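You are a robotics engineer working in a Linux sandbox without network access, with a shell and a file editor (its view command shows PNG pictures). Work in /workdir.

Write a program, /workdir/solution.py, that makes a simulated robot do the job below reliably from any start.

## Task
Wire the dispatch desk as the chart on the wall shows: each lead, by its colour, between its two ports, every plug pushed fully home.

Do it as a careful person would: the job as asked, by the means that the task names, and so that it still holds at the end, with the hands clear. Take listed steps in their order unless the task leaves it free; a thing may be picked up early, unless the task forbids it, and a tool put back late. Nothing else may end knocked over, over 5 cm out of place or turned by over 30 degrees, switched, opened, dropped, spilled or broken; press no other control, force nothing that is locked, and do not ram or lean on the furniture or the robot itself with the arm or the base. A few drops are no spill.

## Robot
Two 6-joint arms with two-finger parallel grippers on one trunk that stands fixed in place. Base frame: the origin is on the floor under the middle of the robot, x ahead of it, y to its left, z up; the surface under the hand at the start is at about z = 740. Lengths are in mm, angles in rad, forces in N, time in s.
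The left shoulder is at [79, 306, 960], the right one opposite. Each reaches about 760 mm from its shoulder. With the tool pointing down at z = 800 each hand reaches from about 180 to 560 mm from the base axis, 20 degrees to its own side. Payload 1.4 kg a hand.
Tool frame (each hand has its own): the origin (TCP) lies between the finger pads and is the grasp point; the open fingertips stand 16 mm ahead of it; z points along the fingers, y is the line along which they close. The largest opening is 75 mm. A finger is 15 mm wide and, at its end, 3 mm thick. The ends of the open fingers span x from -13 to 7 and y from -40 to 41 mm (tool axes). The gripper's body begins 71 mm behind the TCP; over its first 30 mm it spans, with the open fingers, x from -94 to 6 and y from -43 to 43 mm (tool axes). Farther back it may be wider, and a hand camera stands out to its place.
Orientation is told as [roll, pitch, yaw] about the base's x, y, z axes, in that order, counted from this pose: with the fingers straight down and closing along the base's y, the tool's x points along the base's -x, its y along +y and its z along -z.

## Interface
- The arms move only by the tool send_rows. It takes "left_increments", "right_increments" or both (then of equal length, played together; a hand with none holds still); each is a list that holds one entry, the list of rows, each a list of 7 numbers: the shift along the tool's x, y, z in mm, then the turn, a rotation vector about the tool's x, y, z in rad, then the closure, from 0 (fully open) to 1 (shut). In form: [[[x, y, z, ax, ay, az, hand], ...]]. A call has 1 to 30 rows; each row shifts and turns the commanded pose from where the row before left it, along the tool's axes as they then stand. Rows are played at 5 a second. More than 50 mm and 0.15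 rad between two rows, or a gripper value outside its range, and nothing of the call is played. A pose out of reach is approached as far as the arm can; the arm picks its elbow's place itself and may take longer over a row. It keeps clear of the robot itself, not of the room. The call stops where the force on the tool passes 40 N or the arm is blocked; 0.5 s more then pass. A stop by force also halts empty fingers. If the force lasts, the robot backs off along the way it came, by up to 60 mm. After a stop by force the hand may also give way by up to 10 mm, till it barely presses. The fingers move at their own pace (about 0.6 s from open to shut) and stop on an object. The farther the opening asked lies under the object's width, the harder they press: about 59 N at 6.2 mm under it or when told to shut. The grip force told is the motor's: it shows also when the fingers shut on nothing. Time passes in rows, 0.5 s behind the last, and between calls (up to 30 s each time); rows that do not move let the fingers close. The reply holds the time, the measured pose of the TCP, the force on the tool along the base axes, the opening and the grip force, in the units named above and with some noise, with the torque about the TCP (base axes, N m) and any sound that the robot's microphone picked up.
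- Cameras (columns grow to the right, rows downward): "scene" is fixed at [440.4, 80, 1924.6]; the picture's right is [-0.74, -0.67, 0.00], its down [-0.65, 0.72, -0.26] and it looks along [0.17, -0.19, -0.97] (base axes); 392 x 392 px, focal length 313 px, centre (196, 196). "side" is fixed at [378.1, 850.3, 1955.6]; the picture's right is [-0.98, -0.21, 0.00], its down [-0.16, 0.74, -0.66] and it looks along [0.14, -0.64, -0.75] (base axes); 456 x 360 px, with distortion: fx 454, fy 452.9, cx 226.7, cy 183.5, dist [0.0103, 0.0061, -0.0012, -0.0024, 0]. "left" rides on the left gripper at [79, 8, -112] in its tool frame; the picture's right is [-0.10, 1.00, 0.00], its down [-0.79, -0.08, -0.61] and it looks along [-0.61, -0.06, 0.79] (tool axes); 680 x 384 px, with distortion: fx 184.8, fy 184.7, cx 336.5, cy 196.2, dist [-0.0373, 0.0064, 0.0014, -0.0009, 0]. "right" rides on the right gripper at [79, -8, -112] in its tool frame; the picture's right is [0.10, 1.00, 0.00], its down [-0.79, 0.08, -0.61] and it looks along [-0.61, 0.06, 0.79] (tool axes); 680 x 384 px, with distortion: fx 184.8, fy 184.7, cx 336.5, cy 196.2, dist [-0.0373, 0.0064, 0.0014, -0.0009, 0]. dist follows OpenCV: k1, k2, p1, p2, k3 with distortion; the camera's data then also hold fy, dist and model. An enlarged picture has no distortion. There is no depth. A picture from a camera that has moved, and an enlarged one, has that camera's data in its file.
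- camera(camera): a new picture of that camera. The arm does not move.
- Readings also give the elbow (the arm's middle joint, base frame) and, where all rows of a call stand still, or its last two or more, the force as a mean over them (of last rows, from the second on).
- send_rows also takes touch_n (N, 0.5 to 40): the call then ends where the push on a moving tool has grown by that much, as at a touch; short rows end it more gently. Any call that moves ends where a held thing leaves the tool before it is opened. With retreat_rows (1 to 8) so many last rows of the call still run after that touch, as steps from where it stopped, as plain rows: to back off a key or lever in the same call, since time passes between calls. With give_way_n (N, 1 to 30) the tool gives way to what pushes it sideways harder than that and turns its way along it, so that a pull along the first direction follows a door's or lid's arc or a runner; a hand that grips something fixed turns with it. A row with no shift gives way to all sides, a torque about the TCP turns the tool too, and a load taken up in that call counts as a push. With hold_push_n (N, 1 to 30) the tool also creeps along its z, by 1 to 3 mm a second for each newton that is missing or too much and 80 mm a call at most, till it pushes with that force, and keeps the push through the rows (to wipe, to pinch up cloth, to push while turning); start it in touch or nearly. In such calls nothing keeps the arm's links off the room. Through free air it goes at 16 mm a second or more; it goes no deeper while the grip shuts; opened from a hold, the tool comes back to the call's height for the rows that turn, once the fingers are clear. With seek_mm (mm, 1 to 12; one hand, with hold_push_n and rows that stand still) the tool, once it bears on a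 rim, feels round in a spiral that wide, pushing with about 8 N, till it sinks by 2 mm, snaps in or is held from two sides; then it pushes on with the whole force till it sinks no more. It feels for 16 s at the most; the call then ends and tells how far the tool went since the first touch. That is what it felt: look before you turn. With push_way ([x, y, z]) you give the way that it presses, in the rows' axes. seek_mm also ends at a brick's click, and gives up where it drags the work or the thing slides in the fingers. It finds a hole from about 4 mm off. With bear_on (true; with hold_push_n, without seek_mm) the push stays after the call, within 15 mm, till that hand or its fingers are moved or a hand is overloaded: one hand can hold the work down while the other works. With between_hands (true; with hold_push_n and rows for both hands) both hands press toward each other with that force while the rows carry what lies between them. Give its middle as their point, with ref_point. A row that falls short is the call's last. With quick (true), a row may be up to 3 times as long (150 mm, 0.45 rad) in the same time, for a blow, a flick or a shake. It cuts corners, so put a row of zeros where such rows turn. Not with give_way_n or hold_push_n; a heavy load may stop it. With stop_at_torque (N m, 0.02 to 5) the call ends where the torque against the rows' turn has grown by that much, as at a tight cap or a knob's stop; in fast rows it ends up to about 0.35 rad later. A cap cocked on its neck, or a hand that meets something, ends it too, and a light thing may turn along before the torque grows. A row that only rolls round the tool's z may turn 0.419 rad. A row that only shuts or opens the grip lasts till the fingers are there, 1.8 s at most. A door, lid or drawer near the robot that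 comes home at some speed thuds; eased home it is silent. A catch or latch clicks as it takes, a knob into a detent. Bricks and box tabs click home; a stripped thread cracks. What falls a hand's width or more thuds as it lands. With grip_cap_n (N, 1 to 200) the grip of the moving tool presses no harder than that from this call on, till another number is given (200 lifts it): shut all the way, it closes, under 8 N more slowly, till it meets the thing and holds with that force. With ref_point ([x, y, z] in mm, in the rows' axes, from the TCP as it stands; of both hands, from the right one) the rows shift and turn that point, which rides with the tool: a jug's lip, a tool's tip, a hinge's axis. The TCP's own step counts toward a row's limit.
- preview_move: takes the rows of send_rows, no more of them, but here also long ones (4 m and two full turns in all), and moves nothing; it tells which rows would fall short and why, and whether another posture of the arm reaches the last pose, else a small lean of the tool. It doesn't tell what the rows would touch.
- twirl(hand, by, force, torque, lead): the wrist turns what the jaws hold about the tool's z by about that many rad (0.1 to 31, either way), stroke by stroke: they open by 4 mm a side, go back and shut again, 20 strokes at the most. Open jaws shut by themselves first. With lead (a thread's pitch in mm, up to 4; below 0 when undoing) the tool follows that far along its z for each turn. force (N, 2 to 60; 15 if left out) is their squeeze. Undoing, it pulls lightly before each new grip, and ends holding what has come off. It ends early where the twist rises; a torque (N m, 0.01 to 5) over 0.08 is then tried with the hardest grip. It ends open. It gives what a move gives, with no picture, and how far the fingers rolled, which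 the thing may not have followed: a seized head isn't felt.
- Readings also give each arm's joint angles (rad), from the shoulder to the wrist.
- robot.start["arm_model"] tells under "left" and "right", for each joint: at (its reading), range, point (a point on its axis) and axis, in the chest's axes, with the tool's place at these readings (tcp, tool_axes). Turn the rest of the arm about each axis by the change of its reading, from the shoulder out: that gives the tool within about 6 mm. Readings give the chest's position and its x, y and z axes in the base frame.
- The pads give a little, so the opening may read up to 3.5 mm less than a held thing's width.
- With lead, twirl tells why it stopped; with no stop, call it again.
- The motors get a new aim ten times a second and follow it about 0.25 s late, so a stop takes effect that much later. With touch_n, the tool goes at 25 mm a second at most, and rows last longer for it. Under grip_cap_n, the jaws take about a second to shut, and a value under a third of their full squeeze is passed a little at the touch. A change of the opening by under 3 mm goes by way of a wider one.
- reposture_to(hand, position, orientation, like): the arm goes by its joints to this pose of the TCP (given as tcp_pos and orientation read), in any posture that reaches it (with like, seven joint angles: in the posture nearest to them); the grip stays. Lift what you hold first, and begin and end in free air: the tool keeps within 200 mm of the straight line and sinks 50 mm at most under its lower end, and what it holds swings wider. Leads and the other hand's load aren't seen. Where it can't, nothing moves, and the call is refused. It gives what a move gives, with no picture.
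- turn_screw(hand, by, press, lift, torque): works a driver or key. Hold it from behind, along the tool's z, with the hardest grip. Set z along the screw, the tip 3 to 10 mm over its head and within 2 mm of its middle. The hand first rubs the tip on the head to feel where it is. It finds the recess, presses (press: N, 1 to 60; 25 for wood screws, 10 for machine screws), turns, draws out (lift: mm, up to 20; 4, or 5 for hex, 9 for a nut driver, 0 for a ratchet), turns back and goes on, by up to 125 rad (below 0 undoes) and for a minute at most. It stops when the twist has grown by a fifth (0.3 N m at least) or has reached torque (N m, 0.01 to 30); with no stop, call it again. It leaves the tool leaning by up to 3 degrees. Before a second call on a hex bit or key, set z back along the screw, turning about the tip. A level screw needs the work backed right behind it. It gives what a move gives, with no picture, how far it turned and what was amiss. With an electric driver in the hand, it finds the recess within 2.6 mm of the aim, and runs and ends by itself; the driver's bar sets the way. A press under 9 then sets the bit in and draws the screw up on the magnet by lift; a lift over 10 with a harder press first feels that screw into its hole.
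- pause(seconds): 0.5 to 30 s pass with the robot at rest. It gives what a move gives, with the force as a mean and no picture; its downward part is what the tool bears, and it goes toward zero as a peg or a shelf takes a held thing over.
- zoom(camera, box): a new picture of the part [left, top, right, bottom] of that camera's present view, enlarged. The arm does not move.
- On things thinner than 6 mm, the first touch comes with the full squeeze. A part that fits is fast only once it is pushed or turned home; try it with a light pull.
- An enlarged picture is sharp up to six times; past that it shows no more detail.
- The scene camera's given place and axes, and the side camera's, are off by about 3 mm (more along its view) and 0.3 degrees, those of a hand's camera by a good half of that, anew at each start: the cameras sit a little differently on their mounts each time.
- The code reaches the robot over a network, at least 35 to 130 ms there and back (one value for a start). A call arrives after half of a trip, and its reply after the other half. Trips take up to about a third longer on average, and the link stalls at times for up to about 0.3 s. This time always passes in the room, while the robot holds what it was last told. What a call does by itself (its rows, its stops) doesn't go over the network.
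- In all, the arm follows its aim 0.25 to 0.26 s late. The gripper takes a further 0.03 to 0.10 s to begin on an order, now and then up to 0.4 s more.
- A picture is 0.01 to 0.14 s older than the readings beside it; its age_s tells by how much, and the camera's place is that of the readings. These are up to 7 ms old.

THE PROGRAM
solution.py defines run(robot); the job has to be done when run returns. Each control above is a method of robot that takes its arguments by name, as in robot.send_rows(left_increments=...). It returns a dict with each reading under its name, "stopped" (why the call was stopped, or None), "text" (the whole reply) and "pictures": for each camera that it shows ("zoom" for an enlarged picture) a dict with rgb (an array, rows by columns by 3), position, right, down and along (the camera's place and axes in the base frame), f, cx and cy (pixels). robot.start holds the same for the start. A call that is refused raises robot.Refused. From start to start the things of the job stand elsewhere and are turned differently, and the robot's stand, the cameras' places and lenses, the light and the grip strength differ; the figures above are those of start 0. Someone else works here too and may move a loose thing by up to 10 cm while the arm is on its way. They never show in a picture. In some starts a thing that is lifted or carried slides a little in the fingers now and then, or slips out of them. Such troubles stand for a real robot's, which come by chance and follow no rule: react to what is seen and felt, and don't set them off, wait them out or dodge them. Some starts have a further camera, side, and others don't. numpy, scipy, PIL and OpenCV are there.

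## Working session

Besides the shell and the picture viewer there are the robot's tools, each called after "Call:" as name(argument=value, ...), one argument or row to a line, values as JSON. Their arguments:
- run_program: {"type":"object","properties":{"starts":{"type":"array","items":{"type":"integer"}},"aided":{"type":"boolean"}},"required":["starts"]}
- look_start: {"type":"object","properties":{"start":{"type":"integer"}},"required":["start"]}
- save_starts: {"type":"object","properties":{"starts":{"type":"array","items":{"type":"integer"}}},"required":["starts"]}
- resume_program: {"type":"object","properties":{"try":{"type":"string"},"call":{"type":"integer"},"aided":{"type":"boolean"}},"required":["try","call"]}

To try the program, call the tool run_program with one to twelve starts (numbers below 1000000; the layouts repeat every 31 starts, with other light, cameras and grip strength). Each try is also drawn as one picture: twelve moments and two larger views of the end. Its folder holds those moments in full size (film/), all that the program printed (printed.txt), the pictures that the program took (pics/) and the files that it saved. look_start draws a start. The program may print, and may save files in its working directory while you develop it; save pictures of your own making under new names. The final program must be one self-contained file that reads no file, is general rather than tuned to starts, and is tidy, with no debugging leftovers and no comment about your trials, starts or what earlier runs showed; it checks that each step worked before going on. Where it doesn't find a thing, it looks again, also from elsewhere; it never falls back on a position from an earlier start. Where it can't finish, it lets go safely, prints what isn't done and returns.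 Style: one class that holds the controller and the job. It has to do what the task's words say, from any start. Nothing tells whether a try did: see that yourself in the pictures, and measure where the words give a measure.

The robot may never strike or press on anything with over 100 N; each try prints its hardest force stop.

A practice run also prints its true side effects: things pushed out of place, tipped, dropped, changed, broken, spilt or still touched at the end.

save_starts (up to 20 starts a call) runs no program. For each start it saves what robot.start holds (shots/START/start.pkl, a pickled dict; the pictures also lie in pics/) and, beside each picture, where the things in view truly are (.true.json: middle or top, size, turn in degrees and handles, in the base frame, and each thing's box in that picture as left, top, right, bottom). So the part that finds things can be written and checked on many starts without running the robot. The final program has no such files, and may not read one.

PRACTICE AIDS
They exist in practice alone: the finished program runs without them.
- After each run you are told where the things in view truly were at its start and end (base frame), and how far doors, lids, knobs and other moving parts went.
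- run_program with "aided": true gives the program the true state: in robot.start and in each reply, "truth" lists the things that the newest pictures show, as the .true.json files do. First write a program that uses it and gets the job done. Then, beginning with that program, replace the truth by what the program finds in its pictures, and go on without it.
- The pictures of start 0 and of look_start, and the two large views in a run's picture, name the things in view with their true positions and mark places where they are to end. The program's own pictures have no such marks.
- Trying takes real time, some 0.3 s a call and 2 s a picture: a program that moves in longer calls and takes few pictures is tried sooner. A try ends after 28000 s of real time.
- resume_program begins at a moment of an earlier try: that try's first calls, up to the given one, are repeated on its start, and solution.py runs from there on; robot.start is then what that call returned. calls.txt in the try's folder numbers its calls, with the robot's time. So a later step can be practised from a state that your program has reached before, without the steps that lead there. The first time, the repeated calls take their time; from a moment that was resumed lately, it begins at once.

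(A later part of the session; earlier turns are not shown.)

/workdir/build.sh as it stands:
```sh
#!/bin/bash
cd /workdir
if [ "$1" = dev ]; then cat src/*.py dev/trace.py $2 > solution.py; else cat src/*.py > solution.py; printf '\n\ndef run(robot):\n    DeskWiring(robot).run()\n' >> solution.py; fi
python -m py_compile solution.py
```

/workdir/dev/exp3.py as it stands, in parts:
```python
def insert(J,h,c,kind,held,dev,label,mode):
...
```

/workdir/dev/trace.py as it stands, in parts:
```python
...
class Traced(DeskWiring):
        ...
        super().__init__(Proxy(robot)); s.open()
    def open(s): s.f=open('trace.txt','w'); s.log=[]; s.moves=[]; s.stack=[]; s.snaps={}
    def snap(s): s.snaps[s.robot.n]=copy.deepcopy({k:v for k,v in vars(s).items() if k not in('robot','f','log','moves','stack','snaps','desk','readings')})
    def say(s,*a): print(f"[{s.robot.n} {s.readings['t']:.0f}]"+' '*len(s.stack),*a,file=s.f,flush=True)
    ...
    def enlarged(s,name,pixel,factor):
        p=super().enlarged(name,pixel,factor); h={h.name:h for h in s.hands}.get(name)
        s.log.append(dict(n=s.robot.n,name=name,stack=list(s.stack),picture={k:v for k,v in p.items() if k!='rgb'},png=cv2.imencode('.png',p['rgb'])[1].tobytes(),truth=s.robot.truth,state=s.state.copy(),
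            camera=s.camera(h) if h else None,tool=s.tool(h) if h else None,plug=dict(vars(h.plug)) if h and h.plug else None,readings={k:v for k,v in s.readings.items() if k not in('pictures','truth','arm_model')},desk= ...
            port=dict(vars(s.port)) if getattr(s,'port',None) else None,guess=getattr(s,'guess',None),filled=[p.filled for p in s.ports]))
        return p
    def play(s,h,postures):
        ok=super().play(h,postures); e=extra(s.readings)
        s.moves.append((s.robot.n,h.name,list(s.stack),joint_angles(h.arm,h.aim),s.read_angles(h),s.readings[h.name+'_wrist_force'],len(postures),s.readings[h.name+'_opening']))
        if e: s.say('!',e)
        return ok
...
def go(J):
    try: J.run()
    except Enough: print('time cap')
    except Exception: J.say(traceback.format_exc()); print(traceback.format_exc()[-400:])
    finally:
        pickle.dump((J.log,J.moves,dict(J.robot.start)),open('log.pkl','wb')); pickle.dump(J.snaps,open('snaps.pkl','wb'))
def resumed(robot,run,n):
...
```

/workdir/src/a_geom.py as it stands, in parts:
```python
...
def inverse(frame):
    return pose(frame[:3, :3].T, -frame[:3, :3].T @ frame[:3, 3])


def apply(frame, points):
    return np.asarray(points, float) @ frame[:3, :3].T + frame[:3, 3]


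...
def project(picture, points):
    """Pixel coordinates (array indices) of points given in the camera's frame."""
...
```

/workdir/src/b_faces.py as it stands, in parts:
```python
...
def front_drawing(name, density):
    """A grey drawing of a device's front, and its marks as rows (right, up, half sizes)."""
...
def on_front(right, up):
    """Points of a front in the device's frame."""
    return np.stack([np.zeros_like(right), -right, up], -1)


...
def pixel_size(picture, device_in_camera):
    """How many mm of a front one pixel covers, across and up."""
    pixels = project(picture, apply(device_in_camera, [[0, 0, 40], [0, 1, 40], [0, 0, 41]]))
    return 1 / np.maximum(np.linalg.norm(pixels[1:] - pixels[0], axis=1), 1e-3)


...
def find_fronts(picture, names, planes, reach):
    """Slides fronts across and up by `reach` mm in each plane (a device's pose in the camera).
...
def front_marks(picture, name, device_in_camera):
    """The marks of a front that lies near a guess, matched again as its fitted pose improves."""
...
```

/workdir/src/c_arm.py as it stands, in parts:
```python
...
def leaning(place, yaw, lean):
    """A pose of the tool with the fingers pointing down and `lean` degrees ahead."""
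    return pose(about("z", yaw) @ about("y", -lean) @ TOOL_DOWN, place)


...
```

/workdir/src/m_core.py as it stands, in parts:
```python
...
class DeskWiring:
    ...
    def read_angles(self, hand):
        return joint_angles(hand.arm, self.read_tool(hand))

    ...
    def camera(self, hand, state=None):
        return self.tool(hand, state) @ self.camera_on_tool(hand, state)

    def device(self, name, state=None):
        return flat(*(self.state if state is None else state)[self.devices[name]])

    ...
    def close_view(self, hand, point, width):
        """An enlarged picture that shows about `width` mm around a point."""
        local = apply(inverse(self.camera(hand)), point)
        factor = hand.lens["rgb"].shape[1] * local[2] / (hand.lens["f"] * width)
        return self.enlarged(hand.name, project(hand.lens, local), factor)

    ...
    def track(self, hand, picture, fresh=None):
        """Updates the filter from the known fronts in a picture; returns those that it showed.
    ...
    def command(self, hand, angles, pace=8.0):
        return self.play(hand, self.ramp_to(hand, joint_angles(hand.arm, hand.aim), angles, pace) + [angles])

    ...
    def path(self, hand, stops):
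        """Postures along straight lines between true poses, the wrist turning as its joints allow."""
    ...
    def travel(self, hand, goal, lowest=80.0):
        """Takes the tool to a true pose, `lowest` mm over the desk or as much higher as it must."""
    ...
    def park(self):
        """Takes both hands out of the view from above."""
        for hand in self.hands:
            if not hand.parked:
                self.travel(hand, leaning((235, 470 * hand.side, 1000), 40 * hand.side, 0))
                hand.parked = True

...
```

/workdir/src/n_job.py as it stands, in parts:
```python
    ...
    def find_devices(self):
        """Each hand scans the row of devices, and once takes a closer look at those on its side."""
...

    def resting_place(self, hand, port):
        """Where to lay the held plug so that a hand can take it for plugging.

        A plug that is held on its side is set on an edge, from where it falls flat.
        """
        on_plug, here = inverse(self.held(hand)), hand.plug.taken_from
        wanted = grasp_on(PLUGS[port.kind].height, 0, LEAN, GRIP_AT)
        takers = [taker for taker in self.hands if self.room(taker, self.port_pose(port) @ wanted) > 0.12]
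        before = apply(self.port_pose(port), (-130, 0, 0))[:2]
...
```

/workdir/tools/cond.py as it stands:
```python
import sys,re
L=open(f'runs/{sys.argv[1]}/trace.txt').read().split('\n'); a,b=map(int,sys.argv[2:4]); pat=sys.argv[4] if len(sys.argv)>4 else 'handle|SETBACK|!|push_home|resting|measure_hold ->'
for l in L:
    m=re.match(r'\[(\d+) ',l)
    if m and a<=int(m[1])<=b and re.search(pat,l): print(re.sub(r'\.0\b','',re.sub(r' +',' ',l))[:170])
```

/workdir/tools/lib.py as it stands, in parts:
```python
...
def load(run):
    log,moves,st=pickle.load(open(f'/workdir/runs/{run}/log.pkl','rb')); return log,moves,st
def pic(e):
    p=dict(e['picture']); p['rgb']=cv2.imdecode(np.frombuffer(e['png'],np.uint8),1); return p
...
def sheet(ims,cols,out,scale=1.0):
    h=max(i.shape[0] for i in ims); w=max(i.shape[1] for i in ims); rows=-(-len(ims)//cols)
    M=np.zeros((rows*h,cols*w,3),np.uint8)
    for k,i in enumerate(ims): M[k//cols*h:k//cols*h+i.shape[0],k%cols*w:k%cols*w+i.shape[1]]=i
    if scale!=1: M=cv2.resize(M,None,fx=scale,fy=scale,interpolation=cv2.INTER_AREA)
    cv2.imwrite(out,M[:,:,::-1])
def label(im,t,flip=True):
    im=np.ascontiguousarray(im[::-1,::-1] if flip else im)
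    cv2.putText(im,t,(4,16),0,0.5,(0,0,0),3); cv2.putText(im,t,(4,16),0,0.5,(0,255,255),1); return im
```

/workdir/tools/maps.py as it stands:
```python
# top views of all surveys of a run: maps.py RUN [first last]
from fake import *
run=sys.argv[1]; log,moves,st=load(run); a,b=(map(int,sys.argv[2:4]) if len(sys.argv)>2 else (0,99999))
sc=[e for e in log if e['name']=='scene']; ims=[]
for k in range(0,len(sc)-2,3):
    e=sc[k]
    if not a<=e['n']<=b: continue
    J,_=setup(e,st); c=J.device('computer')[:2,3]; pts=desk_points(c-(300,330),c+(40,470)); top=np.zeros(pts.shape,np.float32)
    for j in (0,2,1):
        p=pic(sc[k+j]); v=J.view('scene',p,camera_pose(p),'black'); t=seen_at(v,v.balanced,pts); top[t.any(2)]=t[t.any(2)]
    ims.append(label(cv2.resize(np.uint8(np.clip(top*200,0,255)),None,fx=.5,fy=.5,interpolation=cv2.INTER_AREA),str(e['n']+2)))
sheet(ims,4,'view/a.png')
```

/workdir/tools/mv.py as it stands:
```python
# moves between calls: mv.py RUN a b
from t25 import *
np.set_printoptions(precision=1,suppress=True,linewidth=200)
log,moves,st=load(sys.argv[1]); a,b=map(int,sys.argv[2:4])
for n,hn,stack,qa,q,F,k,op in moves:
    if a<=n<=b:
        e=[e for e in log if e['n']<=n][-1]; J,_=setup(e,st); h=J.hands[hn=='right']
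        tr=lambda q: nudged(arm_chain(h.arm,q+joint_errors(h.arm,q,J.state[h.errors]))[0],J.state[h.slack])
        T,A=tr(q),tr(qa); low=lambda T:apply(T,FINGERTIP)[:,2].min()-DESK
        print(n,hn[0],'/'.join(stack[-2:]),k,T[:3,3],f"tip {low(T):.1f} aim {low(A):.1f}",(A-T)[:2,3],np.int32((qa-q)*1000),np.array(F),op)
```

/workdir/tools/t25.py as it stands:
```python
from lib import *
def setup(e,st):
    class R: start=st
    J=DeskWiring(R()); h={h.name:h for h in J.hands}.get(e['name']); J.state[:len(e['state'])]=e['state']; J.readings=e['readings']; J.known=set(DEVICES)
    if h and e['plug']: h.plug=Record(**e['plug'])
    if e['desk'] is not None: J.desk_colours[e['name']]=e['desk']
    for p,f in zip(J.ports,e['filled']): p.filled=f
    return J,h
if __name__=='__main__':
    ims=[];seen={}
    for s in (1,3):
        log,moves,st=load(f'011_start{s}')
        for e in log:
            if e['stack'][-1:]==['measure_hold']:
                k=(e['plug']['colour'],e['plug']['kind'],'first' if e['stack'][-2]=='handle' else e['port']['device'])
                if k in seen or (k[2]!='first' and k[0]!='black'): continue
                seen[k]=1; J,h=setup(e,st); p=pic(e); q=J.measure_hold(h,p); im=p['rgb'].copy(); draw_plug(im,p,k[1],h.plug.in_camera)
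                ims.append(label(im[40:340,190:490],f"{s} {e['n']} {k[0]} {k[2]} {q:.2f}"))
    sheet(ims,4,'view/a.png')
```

Call:
run_program(
  starts=[4,5,6,7],
  aided=true,
)

```text
start 4: the program ran to its end; ended at 1000 s after 704 calls; force stops 0; side effects: none; picture: runs/014_start4/film.png
truly, at the start (base frame, mm): white lead middle [364.0, -45.0, 744.0]; white plug middle [378.0, 98.0, 745.0], turned -13.0 degrees; white plug middle [390.0, -185.0, 747.0], turned -159.0 degrees; red lead middle [343.0, -202.0, 745.0]; red plug middle [445.0, -72.0, 746.0], turned -56.0 degrees; red plug middle [303.0, -370.0, 746.0], turned 175.0 degrees; yellow lead middle [376.0, -160.0, 743.0]; yellow plug middle [376.0, -12.0, 746.0], turned 0.0 degrees; yellow plug middle [376.0, -307.0, 746.0], turned -180.0 degrees; black lead middle [464.0, -134.0, 743.0]; black plug middle [463.0, 52.0, 746.0], turned 0.0 degrees; black plug middle [462.0, -320.0, 746.0], turned 180.0 degrees; green lead middle [315.0, -48.0, 742.0]; green plug middle [360.0, 197.0, 745.0], turned -8.0 degrees; green plug middle [280.0, -294.0, 745.0], turned -176.0 degrees; brown order box left inner wall middle [395.0, -480.0, 741.0], turned to -0.0 degrees (shut 90.0, open 0.0)
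truly, at the end (base frame, mm): white lead middle [403.0, 0.0, 744.0]; white plug middle [370.0, 140.0, 745.0], turned 20.0 degrees; white plug middle [399.0, -142.0, 745.0], turned 171.0 degrees; red lead middle [417.0, 95.0, 762.0]; red plug middle [497.0, 152.0, 779.0], turned -88.0 degrees; red plug middle [505.0, 70.0, 781.0], turned -88.0 degrees; yellow lead middle [425.0, -35.0, 753.0]; yellow plug middle [507.0, -20.0, 780.0], turned -89.0 degrees; yellow plug middle [417.0, -153.0, 747.0], turned -169.0 degrees; black lead middle [443.0, -22.0, 776.0]; black plug middle [505.0, 25.0, 780.0], turned -90.0 degrees; black plug middle [506.0, -128.0, 780.0], turned -91.0 degrees; green lead middle [315.0, -48.0, 742.0]; green plug middle [360.0, 197.0, 745.0], turned -9.0 degrees; green plug middle [280.0, -294.0, 745.0], turned -177.0 degrees; thermal printer middle [602.0, 182.0, 808.0], turned -90.0 degrees
truly, parts that move: brown order box left inner wall turns from 90 (shut) to 0 (open) degrees: -0 at the start, -0 to -0 on the way, -0 at the end; brown order box left front ear turns from 90 (shut) to 0 (open) degrees: -0 at the start, -0 to -0 on the way, -0 at the end
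Trying again: the yellow plug did not go into the power.
Trying again: the yellow plug did not go into the power.
Trying again: the yellow plug does not lie as it was seen.
Trying again: the yellow plug does not lie as it was seen.
Trying again: the yellow plug does not lie as it was seen.
Trying again: the fingers did not close on the yellow plug.
Trying again: the white plug does not lie as it was seen.
Trying again: the black plug did not go into the power.
Trying again: the black plug did not go into the power.
Trying again: the fingers did not close on the white plug.
time cap

start 5: the program ran to its end; ended at 1000 s after 711 calls; force stops 0; side effects: white lead b is still touched; picture: runs/014_start5/film.png
truly, at the start (base frame, mm): white lead middle [254.0, -72.0, 743.0]; white plug middle [250.0, 74.0, 745.0], turned 2.0 degrees; white plug middle [250.0, -216.0, 745.0], turned 176.0 degrees; red lead middle [275.0, -124.0, 743.0]; red plug middle [291.0, 51.0, 746.0], turned -5.0 degrees; red plug middle [259.0, -298.0, 746.0], turned 170.0 degrees; yellow lead middle [326.0, -110.0, 743.0]; yellow plug middle [326.0, 38.0, 746.0], turned 0.0 degrees; yellow plug middle [326.0, -257.0, 746.0], turned -180.0 degrees; black lead middle [360.0, -112.0, 743.0]; black plug middle [357.0, 74.0, 746.0], turned 1.0 degrees; black plug middle [360.0, -298.0, 746.0], turned -179.0 degrees; green lead middle [398.0, -111.0, 742.0]; green plug middle [402.0, 138.0, 745.0], turned -1.0 degrees; green plug middle [395.0, -361.0, 745.0], turned 179.0 degrees; small computer middle [545.0, -100.0, 776.0], turned -90.0 degrees
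truly, at the end (base frame, mm): white lead middle [294.0, -264.0, 770.0]; white plug middle [170.0, -259.0, 706.0], turned 97.0 degrees; white plug middle [435.0, -269.0, 791.0], turned -89.0 degrees; red lead middle [354.0, 164.0, 761.0]; red plug middle [436.0, 198.0, 780.0], turned -84.0 degrees; red plug middle [456.0, 120.0, 780.0], turned -89.0 degrees; yellow lead middle [378.0, -1.0, 764.0]; yellow plug middle [457.0, 30.0, 780.0], turned -90.0 degrees; yellow plug middle [457.0, -36.0, 780.0], turned -89.0 degrees; black lead middle [362.0, -3.0, 761.0]; black plug middle [456.0, 75.0, 780.0], turned -89.0 degrees; black plug middle [456.0, -78.0, 780.0], turned -91.0 degrees; green lead middle [356.0, 60.0, 759.0]; green plug middle [428.0, 255.0, 779.0], turned -77.0 degrees; green plug middle [455.0, -121.0, 780.0], turned -91.0 degrees; postal scale middle [550.0, -265.0, 780.0], turned -90.0 degrees
truly, parts that move: brown order box left front ear turns from 90 (shut) to 0 (open) degrees: -0 at the start, -0 to -0 on the way, -0 at the end; brown order box left inner wall turns from 90 (shut) to 0 (open) degrees: -0 at the start, -0 to -0 on the way, -0 at the end
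Trying again: the fingers did not close on the green plug.
Trying again: the red plug did not go into the printer.
Trying again: the white plug did not go into the scale.
Trying again: the white plug did not go into the scale.
time cap

start 6: the program ran to its end; ended at 1001 s after 627 calls; force stops 0; side effects: none; picture: runs/014_start6/film.png
truly, at the start (base frame, mm): white lead middle [240.0, -80.0, 743.0]; white plug middle [242.0, 66.0, 745.0], turned -1.0 degrees; white plug middle [239.0, -224.0, 745.0], turned 179.0 degrees; red lead middle [393.0, -74.0, 744.0]; red plug middle [356.0, 96.0, 746.0], turned 4.0 degrees; red plug middle [459.0, -237.0, 746.0], turned -153.0 degrees; yellow lead middle [326.0, -160.0, 743.0]; yellow plug middle [325.0, -13.0, 746.0], turned 2.0 degrees; yellow plug middle [326.0, -307.0, 746.0], turned 180.0 degrees; black lead middle [363.0, -179.0, 743.0]; black plug middle [338.0, 5.0, 746.0], turned 14.0 degrees; black plug middle [367.0, -364.0, 746.0], turned -180.0 degrees; green lead middle [419.0, -213.0, 742.0]; green plug middle [406.0, 36.0, 745.0], turned 3.0 degrees; green plug middle [429.0, -463.0, 745.0], turned -177.0 degrees; brown order box left inner wall middle [345.0, -480.0, 741.0], turned to -0.0 degrees (shut 90.0, open 0.0)
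truly, at the end (base frame, mm): white lead middle [240.0, -80.0, 743.0]; white plug middle [242.0, 66.0, 745.0], turned -1.0 degrees; white plug middle [239.0, -224.0, 745.0], turned 179.0 degrees; red lead middle [382.0, 51.0, 767.0]; red plug middle [444.0, 136.0, 780.0], turned -76.0 degrees; red plug middle [456.0, 69.0, 780.0], turned 92.0 degrees; yellow lead middle [345.0, -60.0, 755.0]; yellow plug middle [457.0, -20.0, 780.0], turned -90.0 degrees; yellow plug middle [311.0, -186.0, 746.0], turned -176.0 degrees; black lead middle [395.0, -75.0, 759.0]; black plug middle [456.0, 25.0, 780.0], turned 91.0 degrees; black plug middle [456.0, -128.0, 780.0], turned -91.0 degrees; green lead middle [362.0, 10.0, 758.0]; green plug middle [423.0, 193.0, 779.0], turned -72.0 degrees; green plug middle [455.0, -171.0, 780.0], turned -90.0 degrees; brown order box left front ear middle [276.0, -543.0, 741.0], turned to -0.0 degrees (shut 90.0, open 0.0)
truly, parts that move: brown order box left inner wall turns from 90 (shut) to 0 (open) degrees: -0 at the start, -0 to -0 on the way, -0 at the end; brown order box left front ear turns from 90 (shut) to 0 (open) degrees: -0 at the start, -0 to -0 on the way, -0 at the end
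Trying again: the fingers did not close on the black plug.
Trying again: the fingers did not close on the red plug.
Trying again: the fingers did not close on the black plug.
Trying again: the fingers did not close on the yellow plug.
Trying again: the fingers did not close on the yellow plug.
Trying again: the fingers did not close on the yellow plug.
Trying again: the fingers did not close on the yellow plug.
Trying again: the fingers did not close on the yellow plug.
Trying again: the fingers did not close on the yellow plug.
Trying again: the fingers did not close on the yellow plug.
Trying again: the fingers did not close on the yellow plug.
Trying again: the fingers did not close on the yellow plug.
Trying again: the fingers did not close on the white plug.
time cap

start 7: the program ran to its end; ended at 1004 s after 596 calls; force stops 0; side effects: white lead b is still touched; picture: runs/014_start7/film.png
truly, at the start (base frame, mm): white lead middle [244.0, 1.0, 743.0]; white plug middle [244.0, 146.0, 745.0], turned 0.0 degrees; white plug middle [244.0, -144.0, 745.0], turned -180.0 degrees; red lead middle [268.0, 45.0, 743.0]; red plug middle [258.0, 221.0, 746.0], turned 4.0 degrees; red plug middle [279.0, -130.0, 746.0], turned -176.0 degrees; yellow lead middle [326.0, -60.0, 743.0]; yellow plug middle [326.0, 87.0, 746.0], turned 0.0 degrees; yellow plug middle [326.0, -207.0, 746.0], turned 180.0 degrees; black lead middle [360.0, -40.0, 743.0]; black plug middle [361.0, 146.0, 746.0], turned -1.0 degrees; black plug middle [357.0, -226.0, 746.0], turned 179.0 degrees; green lead middle [395.0, -27.0, 742.0]; green plug middle [374.0, 222.0, 745.0], turned 5.0 degrees; green plug middle [417.0, -276.0, 745.0], turned -175.0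 degrees; postal scale middle [550.0, -215.0, 780.0], turned -90.0 degrees
truly, at the end (base frame, mm): white lead middle [222.0, -222.0, 724.0]; white plug middle [153.0, -203.0, 618.0], turned 99.0 degrees; white plug middle [327.0, -201.0, 761.0], turned -26.0 degrees; red lead middle [267.0, 45.0, 743.0]; red plug middle [257.0, 221.0, 746.0], turned 4.0 degrees; red plug middle [278.0, -130.0, 746.0], turned -176.0 degrees; yellow lead middle [340.0, 141.0, 758.0]; yellow plug middle [293.0, 268.0, 746.0], turned 1.0 degrees; yellow plug middle [457.0, 80.0, 780.0], turned -89.0 degrees; black lead middle [353.0, 50.0, 754.0]; black plug middle [456.0, 125.0, 780.0], turned -95.0 degrees; black plug middle [441.0, -12.0, 746.0], turned 100.0 degrees; green lead middle [395.0, -27.0, 742.0]; green plug middle [374.0, 222.0, 745.0], turned 5.0 degrees; green plug middle [417.0, -276.0, 745.0], turned -175.0 degrees; brown order box left inner wall middle [345.0, -380.0, 741.0], turned to -0.0 degrees (shut 90.0, open 0.0)
truly, parts that move: brown order box left front ear turns from 90 (shut) to 0 (open) degrees: -0 at the start, -0 to -0 on the way, -0 at the end; brown order box left inner wall turns from 90 (shut) to 0 (open) degrees: -0 at the start, -0 to -0 on the way, -0 at the end
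Trying again: the black plug does not lie as it was seen.
Trying again: the black plug does not lie as it was seen.
Trying again: the yellow plug does not lie as it was seen.
Trying again: something lies under the fingers.
Trying again: the left arm did not get where it was sent.
Trying again: the left arm did not get where it was sent.
Trying again: the computer is not where it was.
Trying again: the yellow plug does not lie as it was seen.
Trying again: the yellow plug does not lie as it was seen.
Trying again: the fingers did not close on the yellow plug.
Trying again: the fingers did not close on the yellow plug.
Trying again: the fingers did not close on the yellow plug.
Trying again: the fingers did not close on the yellow plug.
Trying again: the yellow plug does not lie as it was seen.
Trying again: the fingers did not close on the yellow plug.
Trying again: the yellow plug does not lie as it was seen.
Trying again: the fingers did not close on the yellow plug.
Trying again: the white plug did not go into the scale.
time cap
```

```bash
cd /workdir && cp -r src old/src014 && python tools/maps.py 014_start4 && python tools/cond.py 014_start4 0 9999 'handle|SETBACK|!.*stop|push_home|resting' | sed -E 's/ cpu.*//; s/resting_place/rest/; s/push_home/push/' | tr -d "'" | cut -c1-110
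```

```text
[23 56] handle yellow power (right, 40, 0, 19, 0) 10 0 [381. -17.] 88
[54 98] push -> False 
[78 124] push -> False 
[100 148] push -> False 
[102 150] rest -> [402. -31. 746.] [100. 0. 0.]
[110 166] SETBACK the yellow plug did not go into the power
[116 174] handle yellow power (right, 40, 0, 19, 0) 10 0 [410. 4.] 91
[152 224] push -> False 
[175 251] push -> False 
[194 273] push -> False 
[197 276] rest -> [403. -14. 746.] [80. 0. 0.]
[205 291] SETBACK the yellow plug did not go into the power
[211 299] handle yellow power (right, 46, 0, 19, 0) 10 54 [414. 19.] 65
[213 307] SETBACK the yellow plug does not lie as it was seen
[219 316] handle yellow power (right, 40, 0, 23, 0) 10 100 [414. 19.] 65
[221 324] SETBACK the yellow plug does not lie as it was seen
[227 333] handle yellow power (right, 46, 0, 19, 0) 10 150 [414. 18.] 65
[229 341] SETBACK the yellow plug does not lie as it was seen
[235 350] handle yellow computer (left, 40, 0, 19, 0) 6 CROWDED 111 [ 371. -198.] -91
[252 376] SETBACK the fingers did not close on the yellow plug
[259 387] handle yellow computer (right, 0, 0, 7, 0) 10 147 [ 372. -199.] -87
[269 404] rest -> [ 425. -166. 746.] [-60. 0. 0.]
[279 420] handle white scale (right, 20, 0, 23, 0) 6 CROWDED 197 [ 407. -162.] 110
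[282 432] SETBACK the white plug does not lie as it was seen
[289 444] handle black power (right, 40, 0, 19, 0) 10 40 [469. 51.] 90
[317 486] push -> False 
[337 509] push -> False 
[358 532] push -> False 
[361 535] rest -> [392. 38. 746.] [80. 0. 0.]
[370 552] SETBACK the black plug did not go into the power
[376 560] handle black power (right, 40, 0, 19, 0) 10 0 [391. 38.] 66
[406 602] push -> False 
[426 625] push -> False 
[446 647] push -> False 
[449 650] rest -> [415. 89. 746.] [60. 0. 0.]
[458 666] SETBACK the black plug did not go into the power
[464 675] handle black power (left, 40, 0, 19, 0) 10 0 [406. 97.] 60
[492 714] push -> False 
[511 735] push -> False 
[531 757] push -> True 
[537 766] handle black computer (right, 40, 0, 19, 0) 10 0 [ 416. -259.] -61
[571 809] push -> True 
[577 817] handle yellow power (right, 40, 0, 19, 0) 10 0 [436. 43.] 71
[606 857] push -> True 
[612 866] handle white scale (left, 40, 0, 7, 0) 6 CROWDED 213 [ 403. -163.] -82
[630 896] SETBACK the fingers did not close on the white plug
[637 907] handle red printer (left, 40, 0, 19, 0) 10 35 [451. -51.] 38
[666 947] push -> True 
[672 955] handle red power (left, 40, 0, 19, 0) 10 0 [ 360. -128.] -97
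[703 999] push -> True 
```

View /workdir/view/a.png

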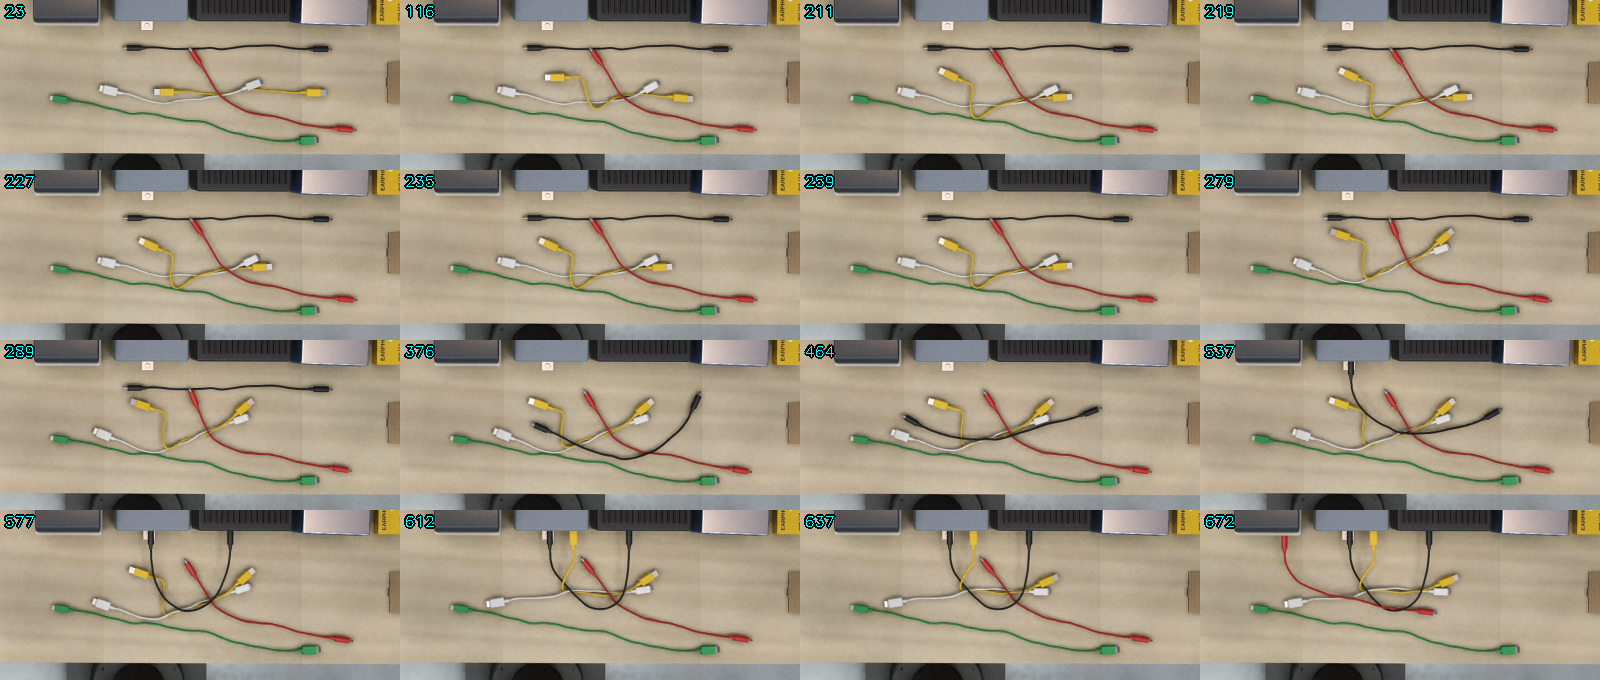

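```bash
cd /workdir && python tools/cond.py 014_start4 0 56 'find_dev|register|look_at|hold|aim|feed|press|descend|grip' ; python tools/cond.py 014_start4 57 610 'look_at_port|feed|push_home' | sed -E 's/look_at_port -> True/lp/; s/ tilt//' | cut -c1-125 | grep -v "lp \[-[45]" | grep -v False | tail -32;  python - <<'E'
import sys; sys.path.insert(0,'tools')
from lib import *
log,moves,st=load('014_start4'); print([(e['n']) for e in log if e['stack'][-2:]==['handle','aim'] or 'aim' in e['stack']])
E
```

```text
[19 51] find_devices -> [513.4 176. 0.7] [524. 19.3 0.8] [ 526.2 -155.6 0.7] [ 520.9 -323.3 -1.1] cpu 17.5
[23 56] register [513.4 176. 0.7] [524. 19.3 0.8] [ 526.2 -155.6 0.7] [ 520.9 -323.3 -1.1]
[23 56] register -> [514.4 174.5 0.5] [524.3 17.8 0.6] [ 525.8 -157.1 0.5] [ 519.7 -324.8 -1.4] 
[25 63] look_at_lying -> net 0.97 [389.7 -15.8 747.1] [90. -1. -1.] TRUE [376, -12, 746] yaw 90 tilt 90 
[32 72] descend -> 0.1 
[33 74] grip -> 0 13.2 z 0.8 [-1.1, -0.9, 1.8] 
[35 76] measure_hold -> 1.9 [ 25.9 0. -10.4 -0. -1. 0. ] 
[37 80] look_at_port -> True [-61. -35.3 20.7] [525. 19.3 0.2] TRUE [433, -55, 801] yaw 2 tilt 90 
[41 85] look_at_port -> True [-11.6 -3.9 3.8] [524.7 19.8 0.3] TRUE [482, -16, 784] yaw 0 tilt 90 
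[41 85] measure_hold -> 2.11 [25.5 -0.6 -9.6 -0. -1.3 -0.1] 
[48 93] aim -> [0. 0. 0.4] [-2.7 -0. 0.4] [-0.6, -0.6, -0.7] TRUE [492, -14, 780] yaw 1 tilt 90 
[50 95] feed -> [0.9 0.8 1.3] [-2.4, 0.3, 0.2] TRUE [495, -12, 781] yaw 1 tilt 89 
[51 96] press -> F 5 [2.4 0. 2. ] [-0.2 0. 0. ] [-7.9, 0.1, -0.1] TRUE [495, -12, 781] yaw 1 tilt 90 
[52 96] press -> F 8 [ 2.4 -0.4 0.6] [-0.1 -0. -0.1] [-8.6, -1.2, 2.8] TRUE [495, -12, 780] yaw 1 tilt 90 
[53 97] press -> F 11 [ 2.7 -2.3 -6.3] [-0.2 0.5 -0.1] [-8.3, 0.9, 4.8] TRUE [495, -13, 774] yaw 1 tilt 89 
[54 98] press -> F 0 [ -3.6 -3.7 -11.7] [-0.6 1.2 0.2] [-2.7, -2.9, 1] TRUE [490, -17, 768] yaw 1 tilt 89 
[55 99] press -> F -2 [ -9. -4.2 -16.4] [-0.5 1.2 0.4] [2.1, 1.5, -0.5] TRUE [486, -20, 763] yaw 1 tilt 89 
[95 144] feed -> [ 0.5 -1.8 -2.8] [-3.4, -0.4, 1.6] TRUE [495, -14, 777] yaw 1 89 
[139 210] lp [-9.8 -0.1 3. ] [525.4 20.8 0.5] TRUE [480, -14, 786] yaw 0 101 
[148 221] feed -> [ 0.9 0.3 -1.9] [-1.1, -1.3, -1] TRUE [495, -13, 778] yaw 0 90 
[162 237] lp [-10.5 -2.5 1.3] [525.6 21. 0.6] TRUE [482, -16, 784] yaw -1 103 
[171 248] feed -> [0.5 0.3 3.7] [-3, -1.6, 0.9] TRUE [494, -12, 784] yaw -1 90 
[186 264] lp [-9. -0.9 2. ] [525.7 21.1 0.8] TRUE [484, -15, 784] yaw 0 103 
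[190 270] feed -> [ 0.5 0.9 -3.5] [-2.5, -1, -0.6] TRUE [495, -12, 777] yaw 0 90 
[308 477] lp [-10.6 -4.2 2.2] [524.8 19.6 0.6] TRUE [480, 28, 784] yaw 1 89 
[313 483] feed -> [ 5.2 1. -1.5] [-1, -1, -0.4] TRUE [496, 34, 781] yaw 1 89 
[327 498] lp [-8. -1.2 5.1] [525. 19. 0.6] TRUE [483, 31, 787] yaw 0 89 
[333 506] feed -> [ 4.7 -0.8 -2. ] [-2, -0.8, 0] TRUE [496, 32, 781] yaw 1 88 
[347 521] lp [-10.4 -4.3 1.8] [525. 19. 0.7] TRUE [480, 27, 783] yaw 1 89 
[354 529] feed -> [ 5.1 -1.2 -3.1] [-3.5, -1.7, 0.5] TRUE [496, 32, 779] yaw 2 88 
[395 591] lp [-10.2 -3.1 1.5] [525.3 19.2 0.7] TRUE [482, 29, 781] yaw 2 90 
[402 599] feed -> [ 3.8 1.7 -1.7] [-2.7, -1.8, 1] TRUE [496, 35, 779] yaw 2 90 
[417 615] lp [-9.6 -3.9 1.6] [525.7 19.4 0.8] TRUE [483, 28, 782] yaw 4 95 
[422 622] feed -> [ 3.6 -0. -2.1] [-2.1, -1, 0.9] TRUE [496, 33, 779] yaw 4 94 
[437 638] lp [-9. -1.7 1.8] [525.6 19.4 0.8] TRUE [484, 30, 782] yaw 2 90 
[442 644] feed -> [ 3.6 -0.2 -2.1] [-2.7, -1.2, 0.3] TRUE [496, 33, 779] yaw 1 89 
[482 703] lp [-10. -2.3 5.2] [524.5 18.9 1.6] TRUE [482, 18, 786] yaw -1 91 
[488 710] feed -> [ 4.4 -0.7 -0.8] [-2.2, 1.3, 0.3] TRUE [496, 20, 780] yaw 0 90 
[502 725] lp [-10.3 0.9 1.6] [522.2 24. 1.6] TRUE [482, 21, 782] yaw 0 91 
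[507 732] feed -> [ 4.2 0. -6. ] [-3.8, 0.4, -0.1] TRUE [496, 20, 776] yaw 0 90 
[522 748] lp [-10.4 0.1 4.4] [521.8 24.2 1.6] TRUE [482, 21, 785] yaw -1 91 
[527 754] feed -> [ 5.4 4.4 -1.6] [-2.5, 1.9, 0.9] TRUE [498, 25, 780] yaw 0 90 
[531 757] push_home -> True 
[556 794] lp [-7.2 4.7 4.6] [ 525.4 -151.6 0.7] TRUE [486, -124, 785] yaw 0 90 dev [595, -150] 0 
[566 804] feed -> [ 4.2 -0.7 -0.2] [-4.2, -0.6, 1.1] TRUE [498, -128, 781] yaw -2 89 dev [595, -150] 0 
[571 809] push_home -> True 
[594 845] lp [-9.3 7.3 4.7] [523.2 21.4 0.7] TRUE [486, -12, 784] yaw 1 91 
[601 853] feed -> [ 1. -1.1 -0.4] [-3.3, -1.5, 1.2] TRUE [497, -20, 780] yaw 1 91 
[606 857] push_home -> True 
[41, 64, 88, 139, 162, 186, 308, 327, 347, 395, 417, 437, 482, 502, 522, 556, 594, 656, 691]
```

```bash
cd /workdir && cat > tools/marks.py <<'E'
# marks.py RUN:n:device ... : predicted (yellow) and matched (magenta) marks
from t25 import *
ims=[]
for a in sys.argv[1:]:
    run,n,name=a.split(':'); log,moves,st=load(run); e=[e for e in log if e['n']==int(n)][0]
    J,h=setup(e,st); p=pic(e); guess=inverse(J.camera(h))@J.device(name); m=front_marks(p,name,guess); im=p['rgb'].copy()
    for u in project(p,apply(guess,on_front(*front_drawing(name,1)[1][:,:2].T))): cv2.drawMarker(im,tuple(np.int32(u)),(255,255,0),cv2.MARKER_CROSS,7)
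    for u,v in zip(m.pixels,project(p,apply(guess,m.places))): cv2.circle(im,tuple(np.int32(u)),2,(255,0,255),-1); cv2.line(im,tuple(np.int32(u)),tuple(np.int32(v)),(255,0,255))
    ims.append(label(im,f'{a} {e["stack"][-2]} d{m.distinct}/{len(m.places)}'))
sheet(ims,int(os.environ.get('C',2)),'view/a.png',float(os.environ.get('S',1)))
E
python tools/marks.py 014_start4:37:power 014_start4:41:power 014_start4:478:power 014_start4:590:power
```

```text
(no output)
```

View /workdir/view/a.png

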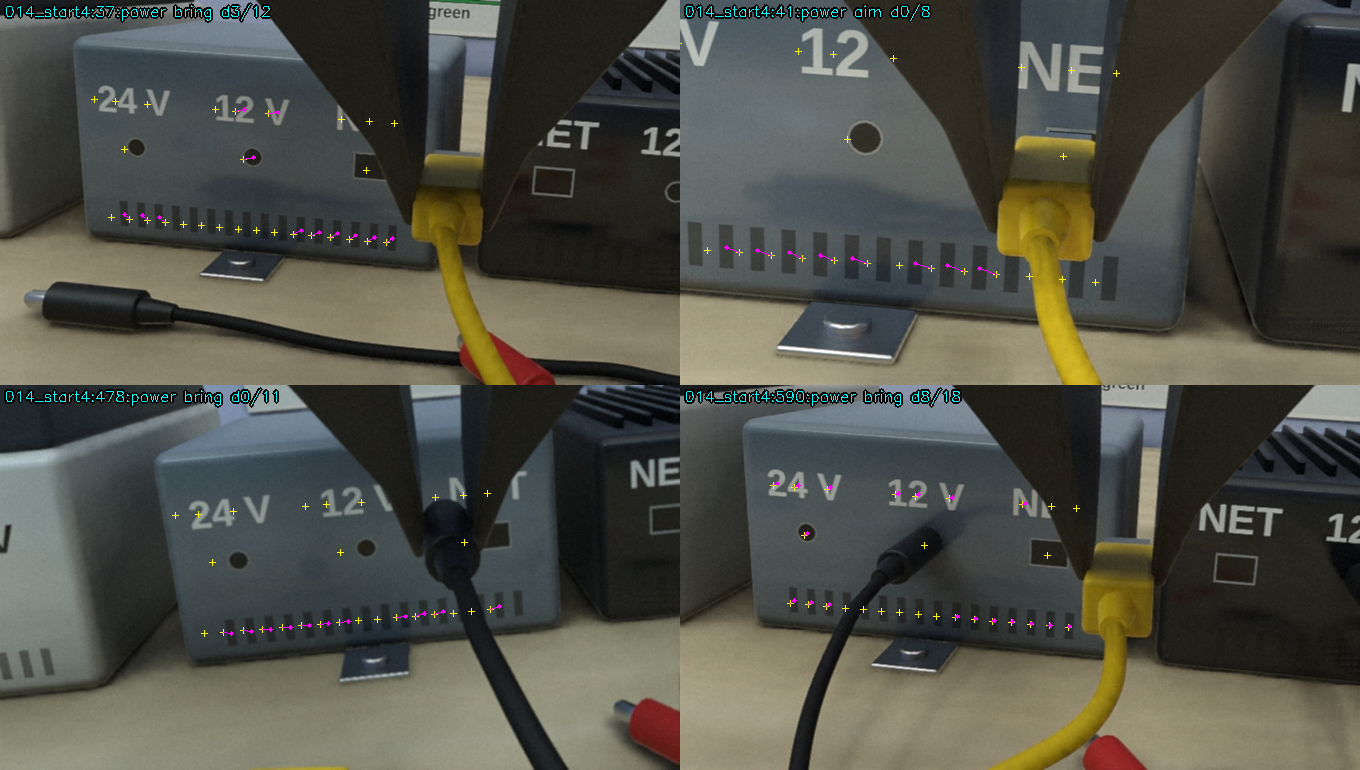

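```bash
cd /workdir && sed -i "s/state=s.state.copy(),/state=s.state.copy(),doubt=np.float32(s.doubt),/" dev/trace.py && cat > tools/t35.py <<'E'
from t25 import *
np.set_printoptions(precision=1,suppress=True,linewidth=200)
for run in sys.argv[1:]:
  log,moves,st=load(run)
  for k,e in enumerate(log[:-1]):
    if e['stack'][-1]!='look_at_port': continue
    name=e['port']['device']; J,h=setup(e,st); p=pic(e); guess=inverse(J.camera(h))@J.device(name); m=front_marks(p,name,guess)
    sc,g2=find_fronts(p,[name],[guess],(25,25))[name]; m2=front_marks(p,name,g2)
    def off(G,m): return (np.median(m.pixels-project(p,apply(G,m.places)),0)*pixel_size(p,G)) if len(m.places) else None
    J.state=log[k+1]['state']; after=inverse(J.camera(h))@J.device(name)
    if e['n']<100 or e['n']>470: print(e['n'],h.name[0],name,e['stack'][-2],f'd{m.distinct}/{len(m.places)} | {sc:.2f} d{m2.distinct}/{len(m2.places)}',off(guess,m2),off(after,m2))
E
python tools/t35.py 014_start4; python tools/mv.py 014_start4 36 48
```

```text
37 r power bring d3/12 | 0.57 d8/21 [-3.8  1.2] [-0.4  0. ]
41 r power aim d0/8 | 0.38 d5/14 [-3.8  0.5] [-6.3 -0.5]
60 r power bring d8/22 | 0.62 d8/22 [-2.5  0.6] [-0.6  0.2]
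64 r power aim d0/7 | 0.34 d4/12 [-4.  -1.1] [-6.2 -0.5]
84 r power bring d8/21 | 0.72 d8/21 [-2.1  0.7] [-0.6  0.3]
88 r power aim d0/7 | 0.40 d3/11 [-4.5 -1.2] [-5.9 -0.5]
478 l power bring d0/11 | 0.54 d7/19 [-9.7  0.8] [-0.5 -0. ]
482 l power aim d8/20 | 0.55 d8/20 [ 1.4 -0.1] [-0.  -0.1]
498 l power bring d8/18 | 0.64 d8/18 [-1.3 -0.4] [-0.9  0.1]
502 l power aim d7/20 | 0.58 d7/20 [-1.1  0.1] [-1.3  0.1]
518 l power bring d8/19 | 0.62 d8/19 [-1.4  0.3] [-0.5  0.1]
522 l power aim d7/19 | 0.60 d7/19 [-0.2  0. ] [-0.8  0.2]
552 r computer bring d14/14 | 0.78 d14/14 [0.1 0.8] [-0.   0.3]
556 r computer aim d0/0 | 0.63 d10/10 [-4.1 -0.5] [-2.6  0.1]
590 r power bring d8/18 | 0.65 d8/18 [-0.9  0.6] [-0.1  0.2]
594 r power aim d0/5 | 0.39 d4/10 [-5.9 -1.6] [-3.9 -1. ]
652 l printer bring d7/21 | 0.77 d7/21 [-1.4  2. ] [0.  0.1]
656 l printer aim d3/14 | 0.48 d3/14 [-1.2 -0.7] [-0.7 -0.2]
687 l power bring d8/14 | 0.51 d8/14 [1.  1.1] [0.2 0.3]
36 r bring/travel 17 [430.5 -63.1 811.8] tip 54.4 aim 58.5 [0.8 3.9] [ 7 -4 -9  7  5 10] [1.  0.  0.2] 13.2
38 r bring/steer 5 [462.2 -27.3 809.3] tip 52.0 aim 50.8 [0.1 3. ] [  6  10 -13   7   7  11] [ 0.4 -1.1  0.6] 13.2
39 r aim/steer 4 [473.7 -27.2 795.3] tip 37.9 aim 37.1 [1.8 2. ] [  1   9 -13   2   0   1] [-0.7  0.1 -0.2] 13.2
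40 r aim/steer 2 [482.3 -27.1 794.2] tip 36.9 aim 35.9 [0.8 1.3] [-1  6 -8  2 -7 -5] [-1.3 -0.9  0.5] 13.2
42 r aim/steer 2 [482.7 -19.9 792.3] tip 34.9 aim 33.3 [0.4 0.8] [ 0  7 -7  2 -2 -2] [-2.3 -0.9  0.9] 13.2
43 r aim/steer 2 [483.6 -19.7 792.9] tip 35.6 aim 32.2 [1.  0.1] [  0  14 -12   6   2   1] [-1.4 -0.4 -0.2] 13.2
44 r aim/steer 2 [485.  -20.3 789.3] tip 31.9 aim 30.1 [ 1.3 -0. ] [-1  8 -9  3  0  1] [-2.  -0.4  0.2] 13.2
45 r aim/steer 2 [485.3 -20.5 789.7] tip 32.3 aim 31.7 [1.8 0.1] [-3  4 -6  0 -2  2] [-0.6 -1.  -0.2] 13.2
46 r aim/steer 2 [485.8 -21.1 789.9] tip 32.5 aim 32.7 [2.  0.8] [-1  2 -3 -6  0  1] [-0.1 -1.6  0.1] 13.2
47 r aim/steer 2 [486.5 -20.4 789.7] tip 32.3 aim 33.6 [1.7 0.9] [ 0  0 -2 -5  3  0] [-1.4 -0.3 -0.9] 13.2
48 r aim/steer 2 [486.4 -20.3 789.8] tip 32.5 aim 34.6 [1.5 0.8] [ 0 -2 -1 -4  3  0] [-0.6 -0.6 -0.7] 13.2
```

```bash
cd /workdir && sed -i "s/len(postures),s.readings\[h.name+'_opening'\]))/len(postures),s.readings[h.name+'_opening'])); s.truths[s.robot.n]=s.robot.truth/; s/s.stack=\[\]; s.snaps={}/s.stack=[]; s.snaps={}; s.truths={}/; s/'snaps','desk','readings')/'snaps','truths','desk','readings')/; s/pickle.dump(J.snaps,open('snaps.pkl','wb'))/pickle.dump(J.snaps,open('snaps.pkl','wb')); pickle.dump(J.truths,open('truths.pkl','wb'))/" dev/trace.py && cat > dev/exp6.py <<'E'

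class Exp(Traced):
    def run(s):
        s.find_devices(); out=[]
        for h in s.hands:
            s.park(); name='computer' if h.name=='right' else 'power'
            front=apply(s.device(name),(0,0,40))
            s.travel(h,leaning(front+(-45,0,65),0,40))
            s.track(h,s.close_view(h,front,220)); q0=s.read_angles(h)
            for j in range(6):
                seq=(25,10,0,-10,-25,-20,-16,-12,-8,-4,0,10) if j==0 else (35,0,-35,0) if j<4 else (40,20,0,-40,-25,-15,0,20)
                for k,d in enumerate(seq):
                    s.command(h,q0+np.eye(6)[j]*d/1000,4.0)
                    if 0<j<4 and d: continue
                    p=s.close_view(h,front,220); guess=inverse(s.camera(h))@s.device(name)
                    m=front_marks(p,name,find_fronts(p,[name],[guess],(25,25))[name][1])
                    out.append(dict(hand=h.name,j=j,d=d,q=s.read_angles(h),q0=q0,m=vars(m),name=name,k=len(s.log)-1))
        pickle.dump(out,open('out.pkl','wb'))
def run(robot): go(Exp(robot))
E
./build.sh dev dev/exp6.py
```

```text
(no output)
```

Call:
run_program(
  starts=[4,7],
  aided=true,
)

```text
start 4: the program ran to its end; ended at 186 s after 173 calls; force stops 0; side effects: none; picture: runs/015_start4/film.png
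truly, at the start (base frame, mm): white lead middle [364.0, -45.0, 744.0]; white plug middle [378.0, 98.0, 745.0], turned -13.0 degrees; white plug middle [390.0, -185.0, 747.0], turned -159.0 degrees; red lead middle [343.0, -202.0, 745.0]; red plug middle [445.0, -72.0, 746.0], turned -56.0 degrees; red plug middle [303.0, -370.0, 746.0], turned 175.0 degrees; yellow lead middle [376.0, -160.0, 743.0]; yellow plug middle [376.0, -12.0, 746.0], turned 0.0 degrees; yellow plug middle [376.0, -307.0, 746.0], turned -180.0 degrees; black lead middle [464.0, -134.0, 743.0]; black plug middle [463.0, 52.0, 746.0], turned 0.0 degrees; black plug middle [462.0, -320.0, 746.0], turned 180.0 degrees; green lead middle [315.0, -48.0, 742.0]; green plug middle [360.0, 197.0, 745.0], turned -8.0 degrees; green plug middle [280.0, -294.0, 745.0], turned -176.0 degrees; brown order box left inner wall middle [395.0, -480.0, 741.0], turned to -0.0 degrees (shut 90.0, open 0.0)
truly, at the end (base frame, mm): white lead middle [364.0, -45.0, 744.0]; white plug middle [378.0, 98.0, 745.0], turned -13.0 degrees; white plug middle [390.0, -185.0, 747.0], turned -159.0 degrees; red lead middle [343.0, -202.0, 745.0]; red plug middle [445.0, -72.0, 746.0], turned -56.0 degrees; red plug middle [303.0, -370.0, 746.0], turned 175.0 degrees; yellow lead middle [376.0, -160.0, 743.0]; yellow plug middle [376.0, -12.0, 746.0], turned 0.0 degrees; yellow plug middle [376.0, -307.0, 746.0], turned -180.0 degrees; black lead middle [464.0, -134.0, 743.0]; black plug middle [463.0, 52.0, 746.0], turned 0.0 degrees; black plug middle [462.0, -320.0, 746.0], turned 180.0 degrees; green lead middle [315.0, -48.0, 742.0]; green plug middle [360.0, 197.0, 745.0], turned -8.0 degrees; green plug middle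 [280.0, -294.0, 745.0], turned -176.0 degrees; small computer middle [595.0, -150.0, 776.0], turned -90.0 degrees
truly, parts that move: brown order box left inner wall turns from 90 (shut) to 0 (open) degrees: -0 at the start, -0 to -0 on the way, -0 at the end; brown order box left front ear turns from 90 (shut) to 0 (open) degrees: -0 at the start, -0 to -0 on the way, -0 at the end

start 7: the program ran to its end; ended at 190 s after 173 calls; force stops 0; side effects: none; picture: runs/015_start7/film.png
truly, at the start (base frame, mm): white lead middle [244.0, 1.0, 743.0]; white plug middle [244.0, 146.0, 745.0], turned 0.0 degrees; white plug middle [244.0, -144.0, 745.0], turned -180.0 degrees; red lead middle [268.0, 45.0, 743.0]; red plug middle [258.0, 221.0, 746.0], turned 4.0 degrees; red plug middle [279.0, -130.0, 746.0], turned -176.0 degrees; yellow lead middle [326.0, -60.0, 743.0]; yellow plug middle [326.0, 87.0, 746.0], turned 0.0 degrees; yellow plug middle [326.0, -207.0, 746.0], turned 180.0 degrees; black lead middle [360.0, -40.0, 743.0]; black plug middle [361.0, 146.0, 746.0], turned -1.0 degrees; black plug middle [357.0, -226.0, 746.0], turned 179.0 degrees; green lead middle [395.0, -27.0, 742.0]; green plug middle [374.0, 222.0, 745.0], turned 5.0 degrees; green plug middle [417.0, -276.0, 745.0], turned -175.0 degrees; postal scale middle [550.0, -215.0, 780.0], turned -90.0 degrees
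truly, at the end (base frame, mm): white lead middle [244.0, 1.0, 743.0]; white plug middle [244.0, 146.0, 745.0], turned 0.0 degrees; white plug middle [244.0, -144.0, 745.0], turned -180.0 degrees; red lead middle [268.0, 45.0, 743.0]; red plug middle [258.0, 221.0, 746.0], turned 4.0 degrees; red plug middle [279.0, -130.0, 746.0], turned -176.0 degrees; yellow lead middle [326.0, -60.0, 743.0]; yellow plug middle [326.0, 87.0, 746.0], turned 0.0 degrees; yellow plug middle [326.0, -207.0, 746.0], turned 180.0 degrees; black lead middle [360.0, -40.0, 743.0]; black plug middle [361.0, 146.0, 746.0], turned -1.0 degrees; black plug middle [357.0, -226.0, 746.0], turned 179.0 degrees; green lead middle [395.0, -27.0, 742.0]; green plug middle [374.0, 222.0, 745.0], turned 5.0 degrees; green plug middle [417.0, -276.0, 745.0], turned -175.0 degrees; small computer middle [545.0, -50.0, 776.0], turned -90.0 degrees
truly, parts that move: brown order box left front ear turns from 90 (shut) to 0 (open) degrees: -0 at the start, -0 to -0 on the way, -0 at the end
```

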